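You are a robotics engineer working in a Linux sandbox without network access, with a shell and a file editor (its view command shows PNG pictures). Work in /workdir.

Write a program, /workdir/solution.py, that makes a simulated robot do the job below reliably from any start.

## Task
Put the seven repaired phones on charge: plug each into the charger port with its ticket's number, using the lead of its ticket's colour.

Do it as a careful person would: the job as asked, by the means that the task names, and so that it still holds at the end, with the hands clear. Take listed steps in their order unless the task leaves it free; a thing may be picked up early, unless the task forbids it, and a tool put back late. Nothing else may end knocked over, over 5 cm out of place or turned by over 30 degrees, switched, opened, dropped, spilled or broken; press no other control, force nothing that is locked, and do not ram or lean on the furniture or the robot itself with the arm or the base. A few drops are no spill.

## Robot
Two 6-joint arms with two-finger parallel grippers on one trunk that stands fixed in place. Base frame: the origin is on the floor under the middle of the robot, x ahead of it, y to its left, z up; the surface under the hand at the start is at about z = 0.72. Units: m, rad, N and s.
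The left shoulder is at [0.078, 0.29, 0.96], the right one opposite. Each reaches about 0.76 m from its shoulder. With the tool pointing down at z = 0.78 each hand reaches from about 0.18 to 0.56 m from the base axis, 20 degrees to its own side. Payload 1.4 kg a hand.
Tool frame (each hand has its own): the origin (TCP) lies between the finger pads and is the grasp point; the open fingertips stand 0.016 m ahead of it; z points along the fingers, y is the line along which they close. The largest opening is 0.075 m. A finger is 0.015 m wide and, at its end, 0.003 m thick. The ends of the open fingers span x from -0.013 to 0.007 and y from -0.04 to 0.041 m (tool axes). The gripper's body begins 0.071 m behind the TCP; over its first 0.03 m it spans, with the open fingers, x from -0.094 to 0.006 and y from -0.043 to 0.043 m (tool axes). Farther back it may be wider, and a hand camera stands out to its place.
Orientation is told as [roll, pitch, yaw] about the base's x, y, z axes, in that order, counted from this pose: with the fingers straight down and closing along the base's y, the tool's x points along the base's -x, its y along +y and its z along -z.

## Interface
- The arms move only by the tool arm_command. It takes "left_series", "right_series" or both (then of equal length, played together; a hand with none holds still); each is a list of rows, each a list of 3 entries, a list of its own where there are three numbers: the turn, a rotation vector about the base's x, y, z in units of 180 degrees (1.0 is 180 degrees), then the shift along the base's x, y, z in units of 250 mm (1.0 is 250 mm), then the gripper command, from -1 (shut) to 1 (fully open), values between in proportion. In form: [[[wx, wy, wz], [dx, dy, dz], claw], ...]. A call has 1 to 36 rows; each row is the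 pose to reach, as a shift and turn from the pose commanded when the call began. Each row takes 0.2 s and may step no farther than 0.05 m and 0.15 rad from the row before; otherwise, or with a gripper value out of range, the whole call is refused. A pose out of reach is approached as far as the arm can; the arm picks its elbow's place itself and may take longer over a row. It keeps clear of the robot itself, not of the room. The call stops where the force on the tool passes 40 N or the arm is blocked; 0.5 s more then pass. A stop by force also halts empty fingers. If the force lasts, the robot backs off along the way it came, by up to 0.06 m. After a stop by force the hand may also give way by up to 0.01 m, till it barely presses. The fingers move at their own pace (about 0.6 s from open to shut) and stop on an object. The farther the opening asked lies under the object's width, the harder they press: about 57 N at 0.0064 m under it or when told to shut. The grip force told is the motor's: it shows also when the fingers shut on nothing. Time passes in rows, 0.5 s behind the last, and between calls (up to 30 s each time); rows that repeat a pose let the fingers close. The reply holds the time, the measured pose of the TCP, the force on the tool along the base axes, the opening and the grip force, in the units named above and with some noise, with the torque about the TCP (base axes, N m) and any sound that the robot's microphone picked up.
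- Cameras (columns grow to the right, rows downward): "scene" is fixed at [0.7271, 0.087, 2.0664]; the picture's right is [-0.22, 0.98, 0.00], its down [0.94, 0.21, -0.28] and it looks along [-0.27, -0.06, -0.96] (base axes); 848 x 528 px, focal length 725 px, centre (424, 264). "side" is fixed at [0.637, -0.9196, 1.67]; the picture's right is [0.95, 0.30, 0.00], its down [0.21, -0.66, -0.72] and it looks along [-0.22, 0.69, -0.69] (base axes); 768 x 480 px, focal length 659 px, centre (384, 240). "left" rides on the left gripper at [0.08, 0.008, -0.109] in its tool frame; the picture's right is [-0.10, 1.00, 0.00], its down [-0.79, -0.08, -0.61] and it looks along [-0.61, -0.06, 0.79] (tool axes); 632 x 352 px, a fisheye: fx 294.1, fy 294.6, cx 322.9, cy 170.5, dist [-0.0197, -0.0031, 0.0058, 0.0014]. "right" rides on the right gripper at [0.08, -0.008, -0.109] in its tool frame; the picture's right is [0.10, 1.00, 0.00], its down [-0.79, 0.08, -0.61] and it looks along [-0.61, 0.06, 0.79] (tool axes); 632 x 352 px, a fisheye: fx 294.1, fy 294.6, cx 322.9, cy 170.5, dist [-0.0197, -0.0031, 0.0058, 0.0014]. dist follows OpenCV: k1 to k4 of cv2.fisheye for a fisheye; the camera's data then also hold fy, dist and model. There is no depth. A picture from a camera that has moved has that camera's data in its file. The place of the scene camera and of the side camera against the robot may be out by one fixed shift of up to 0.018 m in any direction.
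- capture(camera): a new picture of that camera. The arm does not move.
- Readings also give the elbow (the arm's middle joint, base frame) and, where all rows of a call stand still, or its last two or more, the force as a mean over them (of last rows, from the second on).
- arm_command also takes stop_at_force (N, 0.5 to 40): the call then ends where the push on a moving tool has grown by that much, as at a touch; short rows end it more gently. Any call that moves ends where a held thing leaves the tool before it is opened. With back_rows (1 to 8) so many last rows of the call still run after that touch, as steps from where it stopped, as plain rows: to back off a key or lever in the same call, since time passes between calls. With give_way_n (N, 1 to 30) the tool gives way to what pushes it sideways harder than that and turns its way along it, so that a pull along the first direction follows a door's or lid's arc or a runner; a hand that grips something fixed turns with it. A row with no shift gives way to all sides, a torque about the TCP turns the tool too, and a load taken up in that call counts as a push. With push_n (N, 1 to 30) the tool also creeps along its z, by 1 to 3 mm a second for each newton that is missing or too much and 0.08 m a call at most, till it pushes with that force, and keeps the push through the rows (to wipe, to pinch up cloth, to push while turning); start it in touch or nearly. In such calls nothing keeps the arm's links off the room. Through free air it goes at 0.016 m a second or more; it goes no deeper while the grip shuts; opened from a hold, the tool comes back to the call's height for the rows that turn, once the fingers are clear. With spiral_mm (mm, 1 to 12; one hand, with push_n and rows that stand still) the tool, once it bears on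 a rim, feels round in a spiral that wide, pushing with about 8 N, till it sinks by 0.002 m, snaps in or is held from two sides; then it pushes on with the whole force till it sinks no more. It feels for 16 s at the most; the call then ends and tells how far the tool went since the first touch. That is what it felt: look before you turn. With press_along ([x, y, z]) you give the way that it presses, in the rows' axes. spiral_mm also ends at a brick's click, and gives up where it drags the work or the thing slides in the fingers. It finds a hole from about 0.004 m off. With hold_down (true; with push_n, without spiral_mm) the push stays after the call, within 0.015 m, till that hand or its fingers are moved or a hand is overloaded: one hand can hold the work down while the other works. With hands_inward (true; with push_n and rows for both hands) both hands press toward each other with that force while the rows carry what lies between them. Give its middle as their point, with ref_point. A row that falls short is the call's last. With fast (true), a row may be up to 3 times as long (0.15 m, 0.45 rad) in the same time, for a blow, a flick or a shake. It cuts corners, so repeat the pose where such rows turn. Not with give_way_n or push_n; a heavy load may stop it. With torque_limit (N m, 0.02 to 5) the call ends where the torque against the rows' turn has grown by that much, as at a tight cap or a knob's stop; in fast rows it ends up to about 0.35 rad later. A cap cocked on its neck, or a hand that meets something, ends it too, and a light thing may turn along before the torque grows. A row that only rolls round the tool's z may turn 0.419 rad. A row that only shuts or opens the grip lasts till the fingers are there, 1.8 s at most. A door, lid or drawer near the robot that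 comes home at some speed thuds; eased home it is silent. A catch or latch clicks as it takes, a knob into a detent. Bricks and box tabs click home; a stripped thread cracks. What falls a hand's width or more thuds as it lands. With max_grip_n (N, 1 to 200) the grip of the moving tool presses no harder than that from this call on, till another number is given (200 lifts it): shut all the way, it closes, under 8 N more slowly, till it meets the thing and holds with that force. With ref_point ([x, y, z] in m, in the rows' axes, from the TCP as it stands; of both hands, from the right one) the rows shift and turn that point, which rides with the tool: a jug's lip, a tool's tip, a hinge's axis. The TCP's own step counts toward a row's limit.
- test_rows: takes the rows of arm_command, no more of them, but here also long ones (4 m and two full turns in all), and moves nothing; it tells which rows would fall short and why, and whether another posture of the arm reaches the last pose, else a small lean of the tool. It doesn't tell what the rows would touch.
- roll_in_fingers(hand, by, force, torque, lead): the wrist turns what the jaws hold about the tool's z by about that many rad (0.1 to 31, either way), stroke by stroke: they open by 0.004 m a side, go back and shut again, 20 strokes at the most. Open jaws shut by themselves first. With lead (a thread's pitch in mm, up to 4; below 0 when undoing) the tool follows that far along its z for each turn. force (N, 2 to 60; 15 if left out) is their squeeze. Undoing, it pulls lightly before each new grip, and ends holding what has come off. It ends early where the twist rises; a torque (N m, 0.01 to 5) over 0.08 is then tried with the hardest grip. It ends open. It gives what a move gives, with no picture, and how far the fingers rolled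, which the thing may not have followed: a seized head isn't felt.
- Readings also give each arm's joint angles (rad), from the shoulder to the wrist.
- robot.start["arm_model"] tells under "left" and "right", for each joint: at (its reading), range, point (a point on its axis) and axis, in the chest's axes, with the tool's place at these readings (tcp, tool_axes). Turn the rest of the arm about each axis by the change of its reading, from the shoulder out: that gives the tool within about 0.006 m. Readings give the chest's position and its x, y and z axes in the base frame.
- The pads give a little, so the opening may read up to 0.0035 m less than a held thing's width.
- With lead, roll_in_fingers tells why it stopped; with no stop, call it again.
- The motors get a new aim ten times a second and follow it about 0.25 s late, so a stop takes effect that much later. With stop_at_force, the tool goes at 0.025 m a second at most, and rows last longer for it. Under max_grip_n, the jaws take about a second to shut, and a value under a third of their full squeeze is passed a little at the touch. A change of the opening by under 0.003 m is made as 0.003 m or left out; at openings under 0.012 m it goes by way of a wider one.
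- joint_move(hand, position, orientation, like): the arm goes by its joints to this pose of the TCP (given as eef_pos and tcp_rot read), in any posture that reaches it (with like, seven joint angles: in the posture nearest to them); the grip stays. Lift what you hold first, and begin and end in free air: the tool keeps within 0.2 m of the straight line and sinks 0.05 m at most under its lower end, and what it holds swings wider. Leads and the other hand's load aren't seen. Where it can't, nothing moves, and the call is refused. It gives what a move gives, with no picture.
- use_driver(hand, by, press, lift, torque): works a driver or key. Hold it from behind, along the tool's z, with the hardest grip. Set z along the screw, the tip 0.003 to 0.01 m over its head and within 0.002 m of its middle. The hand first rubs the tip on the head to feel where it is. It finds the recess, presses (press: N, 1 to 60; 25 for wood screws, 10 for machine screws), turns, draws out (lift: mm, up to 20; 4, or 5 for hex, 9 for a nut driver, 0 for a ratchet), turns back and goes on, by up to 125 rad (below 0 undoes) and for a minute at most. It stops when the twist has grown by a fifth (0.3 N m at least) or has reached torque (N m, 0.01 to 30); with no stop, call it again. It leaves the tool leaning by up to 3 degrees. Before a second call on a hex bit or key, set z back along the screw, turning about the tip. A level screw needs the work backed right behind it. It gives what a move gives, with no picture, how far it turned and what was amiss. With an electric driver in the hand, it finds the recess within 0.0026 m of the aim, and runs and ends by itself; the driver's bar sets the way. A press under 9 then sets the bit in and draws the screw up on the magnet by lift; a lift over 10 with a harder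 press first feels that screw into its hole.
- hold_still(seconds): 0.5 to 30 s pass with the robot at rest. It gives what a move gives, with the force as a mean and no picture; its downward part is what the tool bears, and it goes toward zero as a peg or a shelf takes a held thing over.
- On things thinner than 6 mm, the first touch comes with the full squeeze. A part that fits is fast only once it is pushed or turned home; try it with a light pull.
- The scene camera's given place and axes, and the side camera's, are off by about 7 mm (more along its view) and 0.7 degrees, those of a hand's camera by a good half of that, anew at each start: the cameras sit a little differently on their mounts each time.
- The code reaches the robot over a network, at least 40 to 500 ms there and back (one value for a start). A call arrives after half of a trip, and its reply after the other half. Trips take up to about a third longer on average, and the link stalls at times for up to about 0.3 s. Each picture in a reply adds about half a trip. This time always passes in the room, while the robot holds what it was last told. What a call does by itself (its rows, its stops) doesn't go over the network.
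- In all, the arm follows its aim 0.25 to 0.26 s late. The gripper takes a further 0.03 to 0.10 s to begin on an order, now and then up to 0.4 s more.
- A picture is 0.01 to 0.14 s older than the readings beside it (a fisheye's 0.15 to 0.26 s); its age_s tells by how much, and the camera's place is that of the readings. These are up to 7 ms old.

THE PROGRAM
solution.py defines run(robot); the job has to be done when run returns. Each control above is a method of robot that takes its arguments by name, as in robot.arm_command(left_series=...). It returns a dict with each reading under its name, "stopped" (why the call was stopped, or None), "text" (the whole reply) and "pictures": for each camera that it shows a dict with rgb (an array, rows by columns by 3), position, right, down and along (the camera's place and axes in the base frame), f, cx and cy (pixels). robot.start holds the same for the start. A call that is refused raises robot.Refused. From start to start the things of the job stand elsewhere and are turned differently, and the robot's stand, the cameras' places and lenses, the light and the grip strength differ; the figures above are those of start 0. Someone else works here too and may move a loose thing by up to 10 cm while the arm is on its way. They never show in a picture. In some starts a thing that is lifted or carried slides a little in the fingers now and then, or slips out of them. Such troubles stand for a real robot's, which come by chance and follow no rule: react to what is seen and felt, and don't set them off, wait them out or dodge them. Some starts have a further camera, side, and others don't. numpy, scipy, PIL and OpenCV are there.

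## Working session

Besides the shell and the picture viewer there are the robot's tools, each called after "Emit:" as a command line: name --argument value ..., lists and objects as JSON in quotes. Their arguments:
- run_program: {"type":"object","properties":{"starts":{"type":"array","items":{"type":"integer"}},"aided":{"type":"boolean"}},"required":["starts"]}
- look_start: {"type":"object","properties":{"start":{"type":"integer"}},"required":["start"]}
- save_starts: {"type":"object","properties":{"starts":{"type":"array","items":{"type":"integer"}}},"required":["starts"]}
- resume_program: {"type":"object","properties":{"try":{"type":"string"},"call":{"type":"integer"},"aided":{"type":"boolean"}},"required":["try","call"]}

Start 0 reads:
clock: 0.0
left_eef_pos: [0.3012, 0.1461, 0.9701]
left_tcp_rot: [0.002, -0.005, -0.002]
left_ft_force: [-0.5, -0.5, 0.4]
left_wrist_torque: [0.03, 0.02, 0.0]
left_gripper_width: 0.075
left_grip_force: 0.1
left_joint angles: [0.497, 0.195, 0.0, 1.648, 1.293, 1.576, 0.496]
left_elbow: [0.1231, 0.266, 1.219]
right_eef_pos: [0.3194, -0.0986, 0.9697]
right_tcp_rot: [-0.005, -0.004, 0.005]
right_ft_force: [-0.3, -0.9, 0.1]
right_wrist_torque: [0.0, -0.02, 0.0]
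right_gripper_width: 0.075
right_grip_force: 0.0
right_joint angles: [0.59, 0.356, 0.0, 1.445, 1.34, 1.576, 0.585]
right_elbow: [0.153, -0.2381, 1.2071]
chest position: [-0.0001, -0.0001, 0.9602]
chest axes: [[1.0, 0.0, 0.0], [0.0, 1.0, 0.0], [0.0, 0.0, 1.0]]
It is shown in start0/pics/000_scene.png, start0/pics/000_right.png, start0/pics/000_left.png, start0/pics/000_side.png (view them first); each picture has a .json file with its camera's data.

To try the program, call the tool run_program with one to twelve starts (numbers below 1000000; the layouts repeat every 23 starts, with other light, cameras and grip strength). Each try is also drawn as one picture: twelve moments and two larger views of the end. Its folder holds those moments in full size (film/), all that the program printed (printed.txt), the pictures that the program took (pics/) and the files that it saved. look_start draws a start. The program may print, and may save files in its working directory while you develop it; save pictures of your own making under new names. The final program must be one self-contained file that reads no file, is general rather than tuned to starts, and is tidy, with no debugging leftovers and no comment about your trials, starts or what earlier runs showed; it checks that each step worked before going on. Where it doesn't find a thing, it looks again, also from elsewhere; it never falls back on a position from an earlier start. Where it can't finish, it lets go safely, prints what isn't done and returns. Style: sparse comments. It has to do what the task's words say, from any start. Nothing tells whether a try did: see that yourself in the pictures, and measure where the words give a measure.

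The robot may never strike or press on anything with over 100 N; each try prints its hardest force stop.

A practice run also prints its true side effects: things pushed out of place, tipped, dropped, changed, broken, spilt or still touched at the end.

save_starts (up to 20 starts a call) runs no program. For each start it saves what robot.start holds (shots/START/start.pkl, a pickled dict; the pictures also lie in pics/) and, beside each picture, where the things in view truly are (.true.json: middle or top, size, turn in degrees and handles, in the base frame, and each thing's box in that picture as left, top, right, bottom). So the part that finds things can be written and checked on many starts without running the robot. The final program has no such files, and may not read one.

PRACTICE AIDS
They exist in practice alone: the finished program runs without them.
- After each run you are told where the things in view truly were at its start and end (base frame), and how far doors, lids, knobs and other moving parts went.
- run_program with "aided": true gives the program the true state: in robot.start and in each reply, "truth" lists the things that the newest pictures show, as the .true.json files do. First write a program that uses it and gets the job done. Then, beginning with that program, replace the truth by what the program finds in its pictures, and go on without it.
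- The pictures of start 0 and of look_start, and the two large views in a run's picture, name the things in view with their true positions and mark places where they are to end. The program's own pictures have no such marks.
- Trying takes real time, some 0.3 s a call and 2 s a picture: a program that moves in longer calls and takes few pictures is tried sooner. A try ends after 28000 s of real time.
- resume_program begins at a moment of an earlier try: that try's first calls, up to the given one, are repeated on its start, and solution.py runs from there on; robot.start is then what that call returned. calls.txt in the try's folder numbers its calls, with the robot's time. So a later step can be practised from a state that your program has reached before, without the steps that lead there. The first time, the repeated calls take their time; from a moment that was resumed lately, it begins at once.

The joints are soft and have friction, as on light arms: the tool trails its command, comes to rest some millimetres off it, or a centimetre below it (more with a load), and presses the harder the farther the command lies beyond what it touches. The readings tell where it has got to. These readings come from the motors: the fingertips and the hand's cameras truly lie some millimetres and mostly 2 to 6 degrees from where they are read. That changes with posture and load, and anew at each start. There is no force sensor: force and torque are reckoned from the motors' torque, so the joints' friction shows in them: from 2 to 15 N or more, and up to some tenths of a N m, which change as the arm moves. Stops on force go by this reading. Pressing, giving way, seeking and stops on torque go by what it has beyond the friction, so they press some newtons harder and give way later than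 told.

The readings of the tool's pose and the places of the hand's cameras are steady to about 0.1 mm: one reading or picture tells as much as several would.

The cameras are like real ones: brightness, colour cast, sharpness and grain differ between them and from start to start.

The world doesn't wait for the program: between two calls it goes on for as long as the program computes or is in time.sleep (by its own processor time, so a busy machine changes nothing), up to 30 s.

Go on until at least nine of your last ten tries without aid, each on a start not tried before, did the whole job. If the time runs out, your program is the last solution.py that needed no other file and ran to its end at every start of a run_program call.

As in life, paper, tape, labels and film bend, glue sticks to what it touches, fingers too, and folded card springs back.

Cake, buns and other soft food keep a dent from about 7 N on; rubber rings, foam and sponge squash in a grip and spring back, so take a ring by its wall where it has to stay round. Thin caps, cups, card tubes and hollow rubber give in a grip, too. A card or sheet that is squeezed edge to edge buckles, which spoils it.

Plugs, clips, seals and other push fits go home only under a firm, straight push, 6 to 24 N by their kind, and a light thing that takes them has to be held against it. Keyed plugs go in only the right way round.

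```bash
cd /workdir; ls -laR . | head -50; cat start0/pics/*.json | head -150; nproc; free -g; python3 -c "import cv2, scipy, numpy; print(cv2.__version__, scipy.__version__, numpy.__version__)"; pip list 2>/dev/null
```

```text
.:
total 16
drwxr-xr-x  4 agent agent 4096 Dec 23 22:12 .
drwxr-xr-x 22 root  root  4096 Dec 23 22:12 ..
drwxr-xr-x  2 agent agent 4096 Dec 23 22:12 pics
drwxr-xr-x  3 agent agent 4096 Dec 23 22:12 start0

./pics:
total 8
drwxr-xr-x 2 agent agent 4096 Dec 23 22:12 .
drwxr-xr-x 4 agent agent 4096 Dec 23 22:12 ..

./start0:
total 12
drwxr-xr-x 3 agent agent 4096 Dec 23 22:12 .
drwxr-xr-x 4 agent agent 4096 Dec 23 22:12 ..
drwxr-xr-x 2 agent agent 4096 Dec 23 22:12 pics

./start0/pics:
total 1776
drwxr-xr-x 2 agent agent   4096 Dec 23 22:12 .
drwxr-xr-x 3 agent agent   4096 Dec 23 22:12 ..
-rw-r--r-- 1 agent agent    275 Jan  1  1970 000_left.json
-rw-r--r-- 1 agent agent 310221 Jan  1  1970 000_left.png
-rw-r--r-- 1 agent agent    275 Jan  1  1970 000_right.json
-rw-r--r-- 1 agent agent 297143 Jan  1  1970 000_right.png
-rw-r--r-- 1 agent agent    196 Jan  1  1970 000_scene.json
-rw-r--r-- 1 agent agent 608360 Jan  1  1970 000_scene.png
-rw-r--r-- 1 agent agent    193 Jan  1  1970 000_side.json
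-rw-r--r-- 1 agent agent 572973 Jan  1  1970 000_side.png
{"position": [0.2203, 0.154, 1.0792], "right": [0.0981, 0.9952, 0.0026], "down": [0.7827, -0.0788, 0.6173], "along": [0.6146, -0.0585, -0.7867], "f": 294.1, "cx": 322.9, "cy": 170.5, "fy": 294.6, "dist": [-0.0197, -0.0031, 0.0058, 0.0014], "model": "fisheye", "age_s": 0.194}{"position": [0.238, -0.1056, 1.0785], "right": [-0.1042, 0.9945, -0.0055], "down": [0.7834, 0.0855, 0.6157], "along": [0.6128, 0.0599, -0.788], "f": 294.1, "cx": 322.9, "cy": 170.5, "fy": 294.6, "dist": [-0.0197, -0.0031, 0.0058, 0.0014], "model": "fisheye", "age_s": 0.198}{"position": [0.7271, 0.087, 2.0664], "right": [-0.2151, 0.9766, 0.0], "down": [0.9389, 0.2068, -0.275], "along": [-0.2686, -0.0592, -0.9614], "f": 725.3, "cx": 424.0, "cy": 264.0, "age_s": 0.109}{"position": [0.637, -0.9196, 1.67], "right": [0.9536, 0.301, 0.0], "down": [0.2085, -0.6604, -0.7214], "along": [-0.2172, 0.688, -0.6925], "f": 659.4, "cx": 384.0, "cy": 240.0, "age_s": 0.115}2
               total        used        free      shared  buff/cache   available
Mem:               3           0           3           0           0           3
Swap:              0           0           0
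4.12.0 1.16.1 2.3.5
```

View /workdir/start0/pics/000_scene.png

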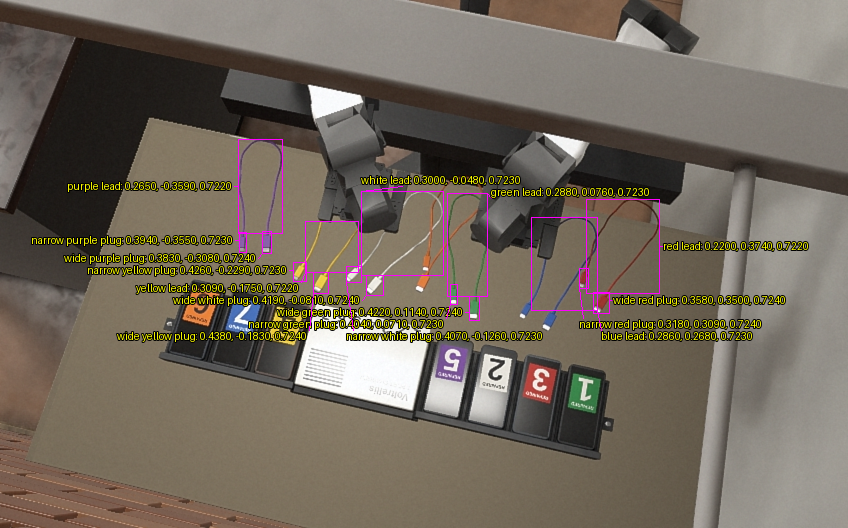

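View /workdir/start0/pics/000_right.png

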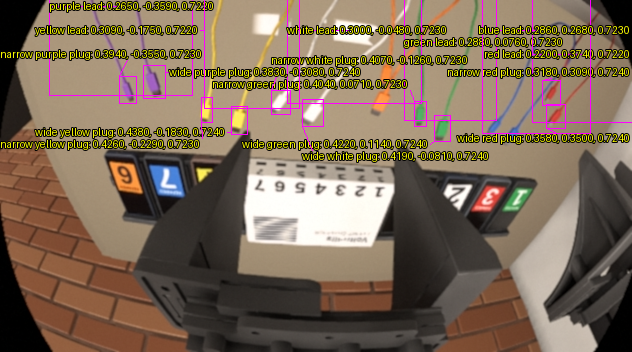

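View /workdir/start0/pics/000_left.png

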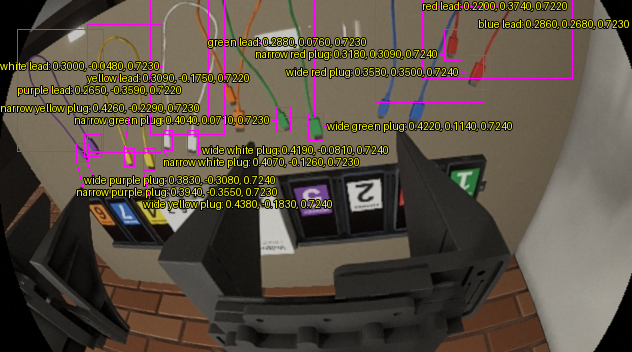

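View /workdir/start0/pics/000_side.png

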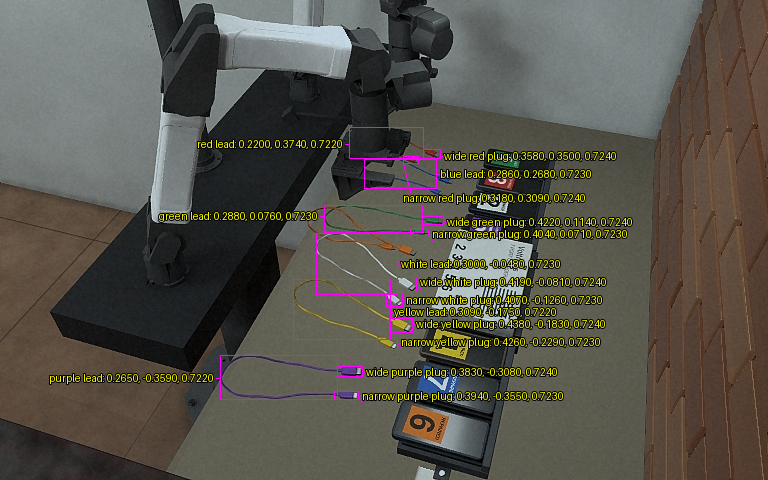

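Emit:
save_starts --starts '[0,1,2,3,4,5,6,7,8,9,10,11]'

```text
shots/0: start.pkl, pics/000_scene.true.json, pics/000_right.true.json, pics/000_left.true.json, pics/000_side.true.json
shots/1: start.pkl, pics/000_scene.true.json, pics/000_right.true.json, pics/000_left.true.json, pics/000_side.true.json
shots/2: start.pkl, pics/000_scene.true.json, pics/000_right.true.json, pics/000_left.true.json, pics/000_side.true.json
shots/3: start.pkl, pics/000_scene.true.json, pics/000_right.true.json, pics/000_left.true.json, pics/000_side.true.json
shots/4: start.pkl, pics/000_scene.true.json, pics/000_right.true.json, pics/000_left.true.json, pics/000_side.true.json
shots/5: start.pkl, pics/000_scene.true.json, pics/000_right.true.json, pics/000_left.true.json, pics/000_side.true.json
shots/6: start.pkl, pics/000_scene.true.json, pics/000_right.true.json, pics/000_left.true.json, pics/000_side.true.json
shots/7: start.pkl, pics/000_scene.true.json, pics/000_right.true.json, pics/000_left.true.json, pics/000_side.true.json
shots/8: start.pkl, pics/000_scene.true.json, pics/000_right.true.json, pics/000_left.true.json, pics/000_side.true.json
shots/9: start.pkl, pics/000_scene.true.json, pics/000_right.true.json, pics/000_left.true.json, pics/000_side.true.json
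shots/10: start.pkl, pics/000_scene.true.json, pics/000_right.true.json, pics/000_left.true.json, pics/000_side.true.json
shots/11: start.pkl, pics/000_scene.true.json, pics/000_right.true.json, pics/000_left.true.json, pics/000_side.true.json
```

```bash
cd /workdir; ls shots/0 shots/0/pics; cat shots/0/pics/000_scene.true.json; python3 -c "
import pickle
s=pickle.load(open('shots/0/start.pkl','rb'))
for k,v in s.items():
    if k=='pictures':
        for c,p in v.items(): print(c,{a:(b if a!='rgb' else b.shape) for a,b in p.items()})
    else: print(k,':',v)
"
```

```text
shots/0:
pics
start.pkl

shots/0/pics:
000_left.json
000_left.png
000_left.true.json
000_right.json
000_right.png
000_right.true.json
000_scene.json
000_scene.png
000_scene.true.json
000_side.json
000_side.png
000_side.true.json
{"time_s": 0.0, "things": [{"name": "green lead", "centre": [0.288, 0.076, 0.723], "corners": [[0.401, 0.112, 0.724], [0.21, 0.093, 0.722], [0.208, 0.037, 0.722], [0.386, 0.067, 0.723]], "top_z": 0.725, "box": [447, 193, 487, 296]}, {"name": "wide green plug", "centre": [0.422, 0.114, 0.724], "size": [0.016, 0.008, 0.044], "yaw": -84.0, "tilt": 90, "foot_top_z": [0.72, 0.728], "box": [469, 296, 479, 320]}, {"name": "narrow green plug", "centre": [0.404, 0.071, 0.723], "size": [0.012, 0.007, 0.038], "yaw": -79.0, "tilt": 90, "foot_top_z": [0.72, 0.727], "box": [450, 284, 457, 304]}, {"name": "red lead", "centre": [0.22, 0.374, 0.722], "corners": [[0.167, 0.434, 0.721], [0.135, 0.375, 0.72], [0.3, 0.311, 0.726], [0.338, 0.358, 0.724]], "top_z": 0.726, "box": [586, 199, 659, 293]}, {"name": "wide red plug", "centre": [0.358, 0.35, 0.724], "size": [0.016, 0.008, 0.044], "yaw": -112.0, "tilt": 90, "foot_top_z": [0.72, 0.728], "box": [593, 292, 609, 313]}, {"name": "narrow red plug",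 "centre": [0.318, 0.309, 0.724], "size": [0.012, 0.007, 0.038], "yaw": -98.0, "tilt": 86, "foot_top_z": [0.72, 0.729], "box": [579, 268, 588, 288]}, {"name": "white lead", "centre": [0.3, -0.048, 0.723], "corners": [[0.238, 0.01, 0.725], [0.216, -0.041, 0.724], [0.391, -0.117, 0.723], [0.4, -0.072, 0.724]], "top_z": 0.725, "box": [361, 191, 443, 275]}, {"name": "wide white plug", "centre": [0.419, -0.081, 0.724], "size": [0.016, 0.008, 0.044], "yaw": -115.0, "tilt": 90, "foot_top_z": [0.72, 0.728], "box": [366, 275, 383, 295]}, {"name": "narrow white plug", "centre": [0.407, -0.126, 0.723], "size": [0.012, 0.007, 0.038], "yaw": -119.0, "tilt": 90, "foot_top_z": [0.72, 0.727], "box": [346, 266, 361, 282]}, {"name": "purple lead", "centre": [0.265, -0.359, 0.722], "corners": [[0.363, -0.312, 0.724], [0.183, -0.344, 0.722], [0.186, -0.397, 0.722], [0.376, -0.358, 0.723]], "top_z": 0.724, "box": [238, 139, 282, 233]}, {"name": "wide purple plug", "centre": [0.383, -0.308, 0.724], "size": [0.016, 0.008, 0.044], "yaw": -77.0, "tilt": 90, "foot_top_z": [0.72, 0.728], "box": [262, 231, 271, 253]}, {"name": "narrow purple plug", "centre": [0.394, -0.355, 0.723], "size": [0.012, 0.007, 0.038], "yaw": -77.0, "tilt": 90, "foot_top_z": [0.72, 0.727], "box": [239, 232, 246, 252]}, {"name": "yellow lead", "centre": [0.309, -0.175, 0.722], "corners": [[0.242, -0.124, 0.722], [0.222, -0.173, 0.722], [0.408, -0.225, 0.723], [0.417, -0.178, 0.724]], "top_z": 0.724, "box": [305, 221, 358, 272]}, {"name": "wide yellow plug", "centre": [0.438, -0.183, 0.724], "size": [0.016, 0.008, 0.044], "yaw": -104.0, "tilt": 90, "foot_top_z": [0.72, 0.728], "box": [313, 272, 328, 293]}, {"name": "narrow yellow plug", "centre": [0.426, -0.229, 0.723], "size": [0.012, 0.007, 0.038], "yaw": -104.0, "tilt":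 90, "foot_top_z": [0.72, 0.727], "box": [293, 262, 306, 281]}, {"name": "blue lead", "centre": [0.286, 0.268, 0.723], "corners": [[0.22, 0.315, 0.727], [0.202, 0.265, 0.724], [0.385, 0.219, 0.724], [0.393, 0.266, 0.724]], "top_z": 0.727, "box": [531, 217, 597, 310]}]}stopped : None
text : clock: 0.0
left_eef_pos: [0.3012, 0.1461, 0.9701]
left_tcp_rot: [0.002, -0.005, -0.002]
left_ft_force: [-0.5, -0.5, 0.4]
left_wrist_torque: [0.03, 0.02, 0.0]
left_gripper_width: 0.075
left_grip_force: 0.1
left_joint angles: [0.497, 0.195, 0.0, 1.648, 1.293, 1.576, 0.496]
left_elbow: [0.1231, 0.266, 1.219]
right_eef_pos: [0.3194, -0.0986, 0.9697]
right_tcp_rot: [-0.005, -0.004, 0.005]
right_ft_force: [-0.3, -0.9, 0.1]
right_wrist_torque: [0.0, -0.02, 0.0]
right_gripper_width: 0.075
right_grip_force: 0.0
right_joint angles: [0.59, 0.356, 0.0, 1.445, 1.34, 1.576, 0.585]
right_elbow: [0.153, -0.2381, 1.2071]
chest position: [-0.0001, -0.0001, 0.9602]
chest axes: [[1.0, 0.0, 0.0], [0.0, 1.0, 0.0], [0.0, 0.0, 1.0]]
clock : 0.0
left_eef_pos : [0.3012, 0.1461, 0.9701]
left_tcp_rot : [0.002, -0.005, -0.002]
left_ft_force : [-0.5, -0.5, 0.4]
left_wrist_torque : [0.03, 0.02, 0.0]
left_gripper_width : 0.075
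left_grip_force : 0.1
left_joint angles : [0.497, 0.195, 0.0, 1.648, 1.293, 1.576, 0.496]
left_elbow : [0.1231, 0.266, 1.219]
right_eef_pos : [0.3194, -0.0986, 0.9697]
right_tcp_rot : [-0.005, -0.004, 0.005]
right_ft_force : [-0.3, -0.9, 0.1]
right_wrist_torque : [0.0, -0.02, 0.0]
right_gripper_width : 0.075
right_grip_force : 0.0
right_joint angles : [0.59, 0.356, 0.0, 1.445, 1.34, 1.576, 0.585]
right_elbow : [0.153, -0.2381, 1.2071]
chest position : [-0.0001, -0.0001, 0.9602]
chest axes : [[1.0, 0.0, 0.0], [0.0, 1.0, 0.0], [0.0, 0.0, 1.0]]
scene {'position': array([0.7271, 0.087 , 2.0664]), 'right': array([-0.2151,  0.9766,  0.    ]), 'down': array([ 0.9389,  0.2068, -0.275 ]), 'along': array([-0.2686, -0.0592, -0.9614]), 'f': 725.3, 'cx': 424.0, 'cy': 264.0, 'age_s': 0.109, 'rgb': (528, 848, 3)}
right {'position': array([ 0.238 , -0.1056,  1.0785]), 'right': array([-0.1042,  0.9945, -0.0055]), 'down': array([0.7834, 0.0855, 0.6157]), 'along': array([ 0.6128,  0.0599, -0.788 ]), 'f': 294.1, 'cx': 322.9, 'cy': 170.5, 'fy': 294.6, 'dist': array([-0.0197, -0.0031,  0.0058,  0.0014]), 'model': 'fisheye', 'age_s': 0.198, 'rgb': (352, 632, 3)}
left {'position': array([0.2203, 0.154 , 1.0792]), 'right': array([0.0981, 0.9952, 0.0026]), 'down': array([ 0.7827, -0.0788,  0.6173]), 'along': array([ 0.6146, -0.0585, -0.7867]), 'f': 294.1, 'cx': 322.9, 'cy': 170.5, 'fy': 294.6, 'dist': array([-0.0197, -0.0031,  0.0058,  0.0014]), 'model': 'fisheye', 'age_s': 0.194, 'rgb': (352, 632, 3)}
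side {'position': array([ 0.637 , -0.9196,  1.67  ]), 'right': array([0.9536, 0.301 , 0.    ]), 'down': array([ 0.2085, -0.6604, -0.7214]), 'along': array([-0.2172,  0.688 , -0.6925]), 'f': 659.4, 'cx': 384.0, 'cy': 240.0, 'age_s': 0.115, 'rgb': (480, 768, 3)}
arm_model : {'left': {'at': [0.49707, 0.19548, 0.0, 1.64846, 1.29416, 1.57516, 0.4955], 'range': [[-2.58309, 3.01942], [-1.53589, 2.05949], [0.0, 0.0], [0.03491, 3.05433], [-1.53589, 1.53589], [0.03491, 3.10669], [-2.05949, 2.05949]], 'point': [[0.06, 0.3, -0.0409], [0.0776, 0.2904, 0.0], [0.0776, 0.2904, 0.0], [0.1226, 0.266, 0.259], [0.3442, 0.1458, 0.2507], [0.3792, 0.1268, 0.1768], [0.3446, 0.1457, 0.1414]], 'axis': [[0.0, 0.0, -1.0], [0.4769, 0.8789, 0.0], [0.0, 0.0, 0.0], [0.4769, 0.8789, 0.0], [0.4769, 0.8789, 0.0], [0.8789, -0.4769, 0.0037], [-0.0053, -0.0021, 1.0]], 'slides': [False, False, False, False, False, False, False], 'tcp': [0.3013, 0.1461, 0.0102], 'tool_axes': [[-1.0, 0.0017, -0.0053], [0.0017, 1.0, 0.0021], [0.0053, 0.0021, -1.0]]}, 'right': {'at': [0.58957, 0.35587, 0.0, 1.44478, 1.34094, 1.5769, 0.58434], 'range': [[-2.58309, 3.01942], [-1.53589, 2.05949], [0.0, 0.0], [0.03491, 3.05433], [-1.53589, 1.53589], [0.03491, 3.10669], [-2.05949, 2.05949]], 'point': [[0.06, -0.3, -0.0409], [0.0766, -0.2889, 0.0], [0.0766, -0.2889, 0.0], [0.153, -0.2377, 0.2475], [0.3627, -0.0975, 0.2501], [0.3955, -0.0755, 0.1761], [0.3628, -0.0977, 0.1408]], 'axis': [[0.0, 0.0, 1.0], [-0.556, 0.8312, 0.0], [0.0, 0.0, 0.0], [-0.556, 0.8312, 0.0], [-0.556, 0.8312, 0.0], [-0.8312, -0.556, -0.0001], [0.0034, -0.005, -1.0]], 'slides': [False, False, False, False, False, False, False], 'tcp': [0.3193, -0.0986, 0.0096], 'tool_axes': [[-1.0, -0.0053, -0.0034], [-0.0052, 1.0, -0.005], [0.0034, -0.005, -1.0]]}}
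```

Emit:
save_starts --starts '[12,13,14,15,16,17,18,19,20,21,22]'

```text
shots/12: start.pkl, pics/000_scene.true.json, pics/000_right.true.json, pics/000_left.true.json, pics/000_side.true.json
shots/13: start.pkl, pics/000_scene.true.json, pics/000_right.true.json, pics/000_left.true.json, pics/000_side.true.json
shots/14: start.pkl, pics/000_scene.true.json, pics/000_right.true.json, pics/000_left.true.json, pics/000_side.true.json
shots/15: start.pkl, pics/000_scene.true.json, pics/000_right.true.json, pics/000_left.true.json, pics/000_side.true.json
shots/16: start.pkl, pics/000_scene.true.json, pics/000_right.true.json, pics/000_left.true.json, pics/000_side.true.json
shots/17: start.pkl, pics/000_scene.true.json, pics/000_right.true.json, pics/000_left.true.json, pics/000_side.true.json
shots/18: start.pkl, pics/000_scene.true.json, pics/000_right.true.json, pics/000_left.true.json, pics/000_side.true.json
shots/19: start.pkl, pics/000_scene.true.json, pics/000_right.true.json, pics/000_left.true.json, pics/000_side.true.json
shots/20: start.pkl, pics/000_scene.true.json, pics/000_right.true.json, pics/000_left.true.json, pics/000_side.true.json
shots/21: start.pkl, pics/000_scene.true.json, pics/000_right.true.json, pics/000_left.true.json, pics/000_side.true.json
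shots/22: start.pkl, pics/000_scene.true.json, pics/000_right.true.json, pics/000_left.true.json, pics/000_side.true.json
```

```bash
cd /workdir; python3 -c "
import json,glob,collections
names=collections.Counter()
for f in glob.glob('shots/*/pics/*.true.json'):
    for t in json.load(open(f))['things']: names[t['name']]+=1
print(names)
"
mkdir -p v; python3 -c "
import pickle,cv2,numpy as np
for g in range(2):
  ims=[]
  for i in range(g*4,g*4+4):
    s=pickle.load(open(f'shots/{i}/start.pkl','rb'))
    im=s['pictures']['scene']['rgb'][:,:,::-1]
    print(i,im.shape,list(s['pictures']))
    ims.append(cv2.resize(im,(848,528)))
  cv2.imwrite(f'v/m{g}.png',np.vstack([np.hstack(ims[:2]),np.hstack(ims[2:])]))
"
```

```text
Counter({'green lead': 92, 'wide green plug': 92, 'narrow green plug': 92, 'red lead': 92, 'wide red plug': 92, 'narrow red plug': 92, 'white lead': 92, 'wide white plug': 92, 'narrow white plug': 92, 'purple lead': 92, 'wide purple plug': 92, 'narrow purple plug': 92, 'yellow lead': 92, 'wide yellow plug': 92, 'narrow yellow plug': 92, 'blue lead': 92})
0 (528, 848, 3) ['scene', 'right', 'left', 'side']
1 (528, 848, 3) ['scene', 'right', 'left', 'side']
2 (528, 848, 3) ['scene', 'right', 'left', 'side']
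3 (528, 848, 3) ['scene', 'right', 'left', 'side']
4 (528, 848, 3) ['scene', 'right', 'left', 'side']
5 (528, 848, 3) ['scene', 'right', 'left', 'side']
6 (528, 848, 3) ['scene', 'right', 'left', 'side']
7 (528, 848, 3) ['scene', 'right', 'left', 'side']
```

View /workdir/v/m0.png

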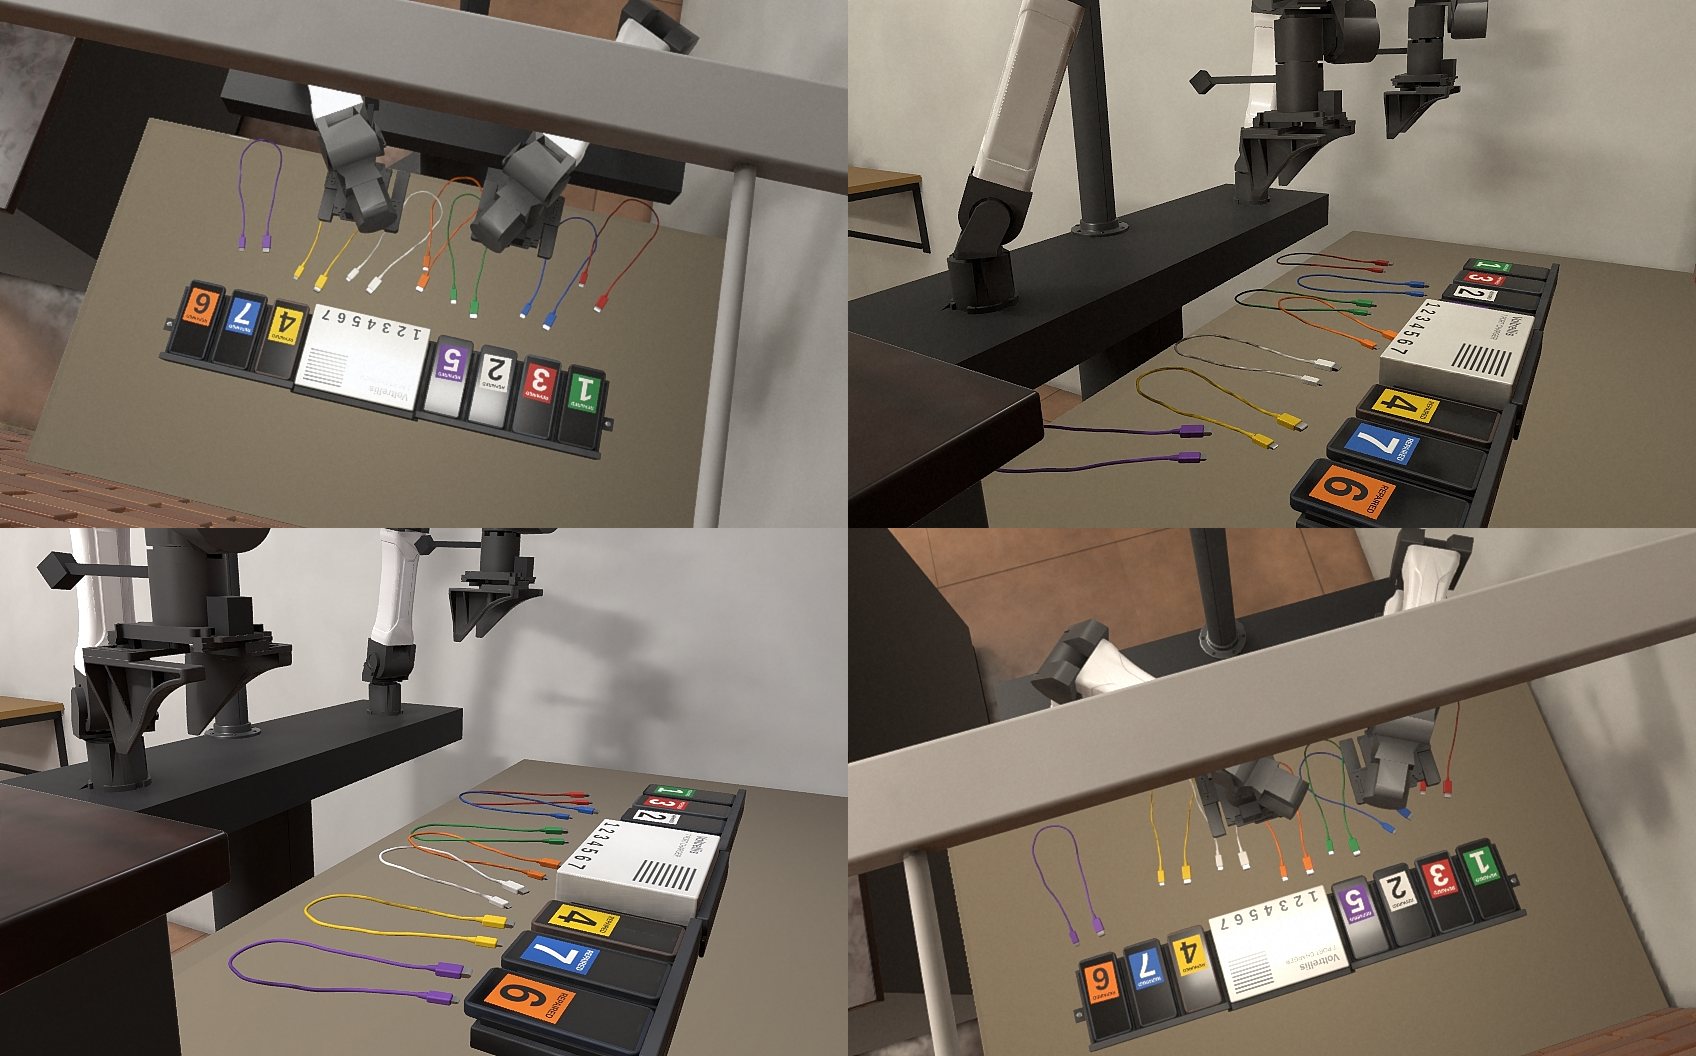

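```bash
cd /workdir; python3 -c "
import pickle,cv2,numpy as np
ims=[]
for i in range(4,23):
    s=pickle.load(open(f'shots/{i}/start.pkl','rb'))
    im=s['pictures']['scene']['rgb'][:,:,::-1]
    print(i,im.shape,list(s['pictures']), s['pictures']['scene']['position'], s['pictures']['scene']['f'], s['pictures']['left']['f'], s['pictures']['left']['rgb'].shape, s['left_eef_pos'], s['right_eef_pos'], s['chest position'])
    im=cv2.resize(im,(424,264),interpolation=cv2.INTER_AREA)
    cv2.putText(im,str(i),(5,20),0,0.7,(0,255,255),2)
    ims.append(im)
ims.append(ims[-1]*0)
cv2.imwrite('v/m1.png',np.vstack([np.hstack(ims[k*4:k*4+4]) for k in range(5)]))
"
```

```text
4 (528, 848, 3) ['scene', 'right', 'left', 'side'] [ 0.6987 -0.0647  2.1015] 725.3 294.1 (352, 632, 3) [0.3149, 0.1088, 0.9703] [0.2924, -0.1599, 1.0057] [0.0001, 0.0001, 0.96]
5 (528, 848, 3) ['scene', 'right', 'left', 'side'] [ 0.579  -0.761   1.2618] 668.6 294.1 (352, 632, 3) [0.297, 0.3083, 1.0067] [0.3039, -0.3924, 0.9675] [0.0, 0.0001, 0.9602]
6 (528, 848, 3) ['scene', 'right', 'left', 'side'] [ 0.6548 -0.0486  1.7637] 725.3 294.1 (352, 632, 3) [0.2682, 0.0561, 0.9932] [0.2846, -0.1752, 1.0038] [-0.0002, -0.0, 0.9599]
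7 (528, 848, 3) ['scene', 'right', 'left', 'side'] [ 0.4942 -0.2238  1.7782] 521.4 294.1 (352, 632, 3) [0.2581, 0.0921, 1.0099] [0.2494, -0.4788, 0.9689] [0.0, -0.0001, 0.9599]
8 (528, 848, 3) ['scene', 'right', 'left', 'side'] [ 0.7467 -0.7488  1.0436] 633.0 294.1 (352, 632, 3) [0.3171, 0.2372, 1.0139] [0.3195, -0.095, 0.9699] [-0.0001, 0.0001, 0.96]
9 (528, 848, 3) ['scene', 'right', 'left', 'side'] [ 0.6125 -0.7517  1.0438] 630.2 294.1 (352, 632, 3) [0.2906, 0.1621, 0.9926] [0.2671, -0.0583, 0.9695] [-0.0, -0.0, 0.9599]
10 (528, 848, 3) ['scene', 'right', 'left', 'side'] [ 0.4439 -0.1719  1.7591] 474.5 294.1 (352, 632, 3) [0.3276, 0.2208, 0.9695] [0.2617, -0.0748, 1.0139] [-0.0002, 0.0001, 0.9601]
11 (528, 848, 3) ['scene', 'right', 'left', 'side'] [ 0.7817 -0.8253  1.054 ] 667.3 294.1 (352, 632, 3) [0.312, 0.1155, 0.9702] [0.2672, -0.4515, 0.9675] [0.0002, 0.0001, 0.9601]
12 (528, 848, 3) ['scene', 'right', 'left', 'side'] [ 0.615  -0.1436  2.1017] 725.3 294.1 (352, 632, 3) [0.3164, 0.1106, 0.97] [0.3019, -0.1433, 0.9697] [0.0001, 0.0, 0.9599]
13 (528, 848, 3) ['scene', 'right', 'left', 'side'] [0.6898 0.0247 2.0889] 725.3 294.1 (352, 632, 3) [0.298, 0.1506, 1.0157] [0.3041, -0.1359, 0.97] [0.0001, -0.0001, 0.96]
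14 (528, 848, 3) ['scene', 'right', 'left', 'side'] [ 0.6871 -0.9511  1.0504] 634.0 294.1 (352, 632, 3) [0.2712, 0.0381, 0.9708] [0.2936, -0.1583, 1.0126] [-0.0001, 0.0001, 0.9601]
15 (528, 848, 3) ['scene', 'right', 'left', 'side'] [ 0.7041 -0.8598  1.0438] 683.3 294.1 (352, 632, 3) [0.3088, 0.1247, 0.9701] [0.2664, -0.4549, 1.0228] [0.0, -0.0002, 0.9601]
16 (528, 848, 3) ['scene', 'right', 'left', 'side'] [ 0.7222 -0.0422  2.0836] 725.3 294.1 (352, 632, 3) [0.2877, 0.1708, 0.9911] [0.2698, -0.0475, 0.97] [-0.0, -0.0001, 0.9599]
17 (528, 848, 3) ['scene', 'right', 'left', 'side'] [ 0.5902 -0.8426  1.0523] 649.5 294.1 (352, 632, 3) [0.3054, 0.1332, 1.0026] [0.3081, -0.1351, 0.9718] [-0.0, 0.0001, 0.9599]
18 (528, 848, 3) ['scene', 'right', 'left', 'side'] [ 0.5904 -0.1034  1.7433] 725.3 294.1 (352, 632, 3) [0.2685, 0.0457, 0.9705] [0.339, -0.3002, 0.9701] [-0.0001, 0.0001, 0.96]
19 (528, 848, 3) ['scene', 'right', 'left', 'side'] [ 0.2759 -0.2943  2.1135] 725.3 294.1 (352, 632, 3) [0.3518, 0.2757, 0.9697] [0.2629, -0.0759, 0.9938] [-0.0, -0.0001, 0.9599]
20 (528, 848, 3) ['scene', 'right', 'left', 'side'] [ 0.4504 -0.2027  1.8012] 571.9 294.1 (352, 632, 3) [0.3335, 0.21, 0.9695] [0.2941, -0.4103, 1.0045] [-0.0001, 0.0, 0.9601]
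21 (528, 848, 3) ['scene', 'right', 'left', 'side'] [ 0.6463 -0.1667  1.7409] 538.7 294.1 (352, 632, 3) [0.2956, 0.156, 0.9702] [0.3172, -0.1036, 0.9698] [-0.0002, -0.0001, 0.9599]
22 (528, 848, 3) ['scene', 'right', 'left', 'side'] [ 0.698  -0.5051  1.5317] 587.9 294.1 (352, 632, 3) [0.3348, 0.2106, 0.97] [0.3034, -0.14, 1.0081] [-0.0001, 0.0002, 0.9599]
```

View /workdir/v/m1.png

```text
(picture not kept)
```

```bash
cd /workdir; python3 -c "
import pickle,cv2,numpy as np
s=pickle.load(open('shots/0/start.pkl','rb'))
a=s['pictures']['right']['rgb'][:,:,::-1]
s=pickle.load(open('shots/2/start.pkl','rb'))
b=s['pictures']['scene']['rgb'][:,:,::-1]
a=cv2.resize(a,None,fx=2.5,fy=2.5,interpolation=cv2.INTER_CUBIC)
cv2.imwrite('v/a.png',a)
cv2.imwrite('v/b.png',cv2.resize(b[240:528,380:780],None,fx=4,fy=4,interpolation=cv2.INTER_CUBIC))
"
python3 -c "
import json,glob,collections,numpy as np
for i in range(23):
    T=json.load(open(f'shots/{i}/pics/000_scene.true.json'))['things']
    print(i,' '.join('%s%s(%.2f,%.2f,%d,%d)'%(t['name'][0],t['name'].split()[1][0].upper(),t['centre'][0],t['centre'][1],t['yaw']+90,t['tilt']) for t in T if 'plug' in t['name']))
"
```

```text
0 wG(0.42,0.11,6,90) nG(0.40,0.07,11,90) wR(0.36,0.35,-22,90) nR(0.32,0.31,-8,86) wW(0.42,-0.08,-25,90) nW(0.41,-0.13,-29,90) wP(0.38,-0.31,13,90) nP(0.39,-0.35,13,90) wY(0.44,-0.18,-14,90) nY(0.43,-0.23,-14,90)
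1 wG(0.32,0.22,10,90) nG(0.33,0.18,16,87) wR(0.28,0.45,6,90) nR(0.28,0.40,6,90) wW(0.35,-0.02,-1,90) nW(0.35,-0.07,-1,90) wP(0.28,-0.23,29,90) nP(0.31,-0.28,29,90) wY(0.37,-0.17,-12,90) nY(0.36,-0.21,-12,90)
2 wG(0.45,0.17,22,90) nG(0.47,0.12,23,90) wR(0.42,0.39,25,90) nR(0.44,0.34,24,90) wW(0.47,-0.07,-20,90) nW(0.47,-0.12,-21,90) wP(0.49,-0.28,14,90) nP(0.50,-0.33,14,90) wY(0.49,-0.17,11,90) nY(0.50,-0.21,10,90)
3 wG(0.38,0.13,2,90) nG(0.36,0.09,-8,90) wR(0.32,0.34,-23,90) nR(0.30,0.30,-23,90) wW(0.34,-0.08,0,90) nW(0.33,-0.12,-6,90) wP(0.39,-0.37,9,90) nP(0.39,-0.42,9,90) wY(0.34,-0.19,-10,90) nY(0.33,-0.24,-10,90)
4 wG(0.40,0.06,12,90) nG(0.41,0.02,12,90) wR(0.42,0.34,30,90) nR(0.45,0.29,30,90) wW(0.40,-0.17,14,90) nW(0.39,-0.23,19,90) wP(0.41,-0.42,5,90) nP(0.42,-0.47,5,90) wY(0.44,-0.27,10,90) nY(0.45,-0.31,7,90)
5 wG(0.35,0.20,9,90) nG(0.36,0.15,9,90) wR(0.36,0.45,-14,90) nR(0.35,0.40,-14,90) wW(0.39,0.01,22,90) nW(0.41,-0.03,22,90) wP(0.42,-0.21,6,90) nP(0.42,-0.26,6,90) wY(0.39,-0.10,18,90) nY(0.40,-0.15,17,90)
6 wG(0.44,0.02,25,90) nG(0.45,-0.02,17,90) wR(0.47,0.27,1,90) nR(0.48,0.22,0,87) wW(0.43,-0.21,9,90) nW(0.42,-0.25,6,90) wP(0.45,-0.42,18,90) nP(0.46,-0.47,18,90) wY(0.49,-0.32,-14,90) nY(0.48,-0.37,-14,90)
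7 wG(0.48,0.09,8,90) nG(0.49,0.04,8,90) wR(0.48,0.28,-19,90) nR(0.47,0.23,-19,90) wW(0.47,-0.17,33,90) nW(0.50,-0.21,32,90) wP(0.48,-0.43,-33,90) nP(0.46,-0.48,-31,90) wY(0.46,-0.31,12,88) nY(0.47,-0.35,13,88)
8 wG(0.38,0.14,21,90) nG(0.41,0.10,30,87) wR(0.41,0.40,-21,90) nR(0.39,0.35,-21,90) wW(0.47,-0.06,2,90) nW(0.47,-0.11,2,90) wP(0.45,-0.30,21,90) nP(0.46,-0.35,21,90) wY(0.45,-0.16,28,90) nY(0.47,-0.20,28,90)
9 wG(0.34,0.15,0,88) nG(0.37,0.11,14,89) wR(0.31,0.41,-11,90) nR(0.30,0.36,-11,90) wW(0.36,-0.09,23,90) nW(0.38,-0.13,23,90) wP(0.38,-0.25,4,90) nP(0.38,-0.30,0,90) wY(0.36,-0.17,18,90) nY(0.36,-0.22,9,90)
10 wG(0.42,0.13,8,90) nG(0.43,0.09,8,90) wR(0.41,0.38,28,90) nR(0.43,0.34,19,90) wW(0.40,-0.08,11,87) nW(0.41,-0.12,10,90) wP(0.45,-0.30,-14,90) nP(0.44,-0.35,-14,90) wY(0.40,-0.18,-10,89) nY(0.38,-0.22,-18,90)
11 wG(0.46,0.10,-17,90) nG(0.45,0.05,-15,90) wR(0.41,0.33,30,90) nR(0.43,0.29,30,90) wW(0.49,-0.10,-30,90) nW(0.46,-0.13,-28,89) wP(0.46,-0.37,-12,90) nP(0.45,-0.42,-12,90) wY(0.48,-0.21,-15,90) nY(0.47,-0.26,-16,90)
12 wG(0.39,0.09,-27,90) nG(0.37,0.04,-27,90) wR(0.36,0.33,-14,90) nR(0.35,0.28,-14,90) wW(0.34,-0.17,6,90) nW(0.35,-0.22,6,90) wP(0.29,-0.36,-12,90) nP(0.28,-0.41,-12,90) wY(0.38,-0.30,-18,90) nY(0.36,-0.35,-19,90)
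13 wG(0.44,0.15,16,90) nG(0.45,0.10,17,90) wR(0.39,0.34,27,90) nR(0.41,0.30,27,90) wW(0.49,-0.11,7,90) nW(0.50,-0.16,7,90) wP(0.45,-0.32,-20,88) nP(0.44,-0.36,-24,90) wY(0.49,-0.21,10,90) nY(0.50,-0.25,6,90)
14 wG(0.48,0.05,-13,90) nG(0.47,-0.00,-13,90) wR(0.50,0.21,-32,90) nR(0.47,0.17,-32,90) wW(0.41,-0.20,-27,89) nW(0.44,-0.24,-21,90) wP(0.46,-0.47,30,90) nP(0.48,-0.51,30,90) wY(0.46,-0.31,-2,90) nY(0.46,-0.36,-2,90)
15 wG(0.49,0.14,-1,90) nG(0.48,0.09,-1,90) wR(0.35,0.32,-2,90) nR(0.35,0.27,-2,90) wW(0.47,-0.13,10,90) nW(0.47,-0.17,10,90) wP(0.41,-0.31,24,90) nP(0.43,-0.35,24,90) wY(0.48,-0.22,25,90) nY(0.50,-0.26,24,90)
16 wG(0.40,0.19,17,90) nG(0.42,0.14,17,90) wR(0.42,0.38,23,90) nR(0.44,0.33,23,90) wW(0.40,-0.04,-25,90) nW(0.38,-0.08,-22,90) wP(0.42,-0.33,-5,90) nP(0.42,-0.38,-11,90) wY(0.39,-0.18,19,90) nY(0.40,-0.23,17,90)
17 wG(0.41,0.13,-26,90) nG(0.39,0.09,-29,90) wR(0.32,0.31,32,90) nR(0.35,0.27,32,90) wW(0.38,-0.09,10,90) nW(0.39,-0.14,10,90) wP(0.33,-0.34,18,90) nP(0.35,-0.38,18,90) wY(0.40,-0.20,1,90) nY(0.40,-0.25,1,90)
18 wG(0.31,-0.01,-22,90) nG(0.29,-0.05,-22,90) wR(0.39,0.25,-12,90) nR(0.38,0.20,-12,90) wW(0.34,-0.24,9,90) nW(0.35,-0.28,7,90) wP(0.33,-0.45,17,90) nP(0.35,-0.50,17,90) wY(0.35,-0.35,-15,90) nY(0.35,-0.39,-14,90)
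19 wG(0.44,0.19,15,90) nG(0.46,0.14,15,90) wR(0.41,0.43,-8,90) nR(0.40,0.38,-8,90) wW(0.44,-0.07,9,90) nW(0.45,-0.11,9,90) wP(0.42,-0.32,17,90) nP(0.44,-0.37,17,90) wY(0.44,-0.22,-8,90) nY(0.43,-0.27,-8,90)
20 wG(0.42,0.21,-13,89) nG(0.43,0.17,-10,90) wR(0.48,0.42,27,90) nR(0.50,0.38,22,90) wW(0.49,-0.02,-13,90) nW(0.48,-0.07,-13,90) wP(0.47,-0.27,7,90) nP(0.47,-0.32,7,90) wY(0.50,-0.12,5,90) nY(0.51,-0.16,5,90)
21 wG(0.43,0.10,10,90) nG(0.44,0.06,10,90) wR(0.48,0.39,8,90) nR(0.49,0.35,8,90) wW(0.48,-0.09,-29,90) nW(0.43,-0.11,-25,90) wP(0.50,-0.32,-16,90) nP(0.48,-0.36,-22,90) wY(0.50,-0.21,-7,90) nY(0.49,-0.26,-9,90)
22 wG(0.36,0.10,1,90) nG(0.36,0.05,2,88) wR(0.28,0.34,39,87) nR(0.31,0.29,30,87) wW(0.40,-0.11,-12,90) nW(0.39,-0.15,-12,90) wP(0.31,-0.35,36,90) nP(0.34,-0.39,36,90) wY(0.34,-0.21,3,90) nY(0.34,-0.26,3,90)
```

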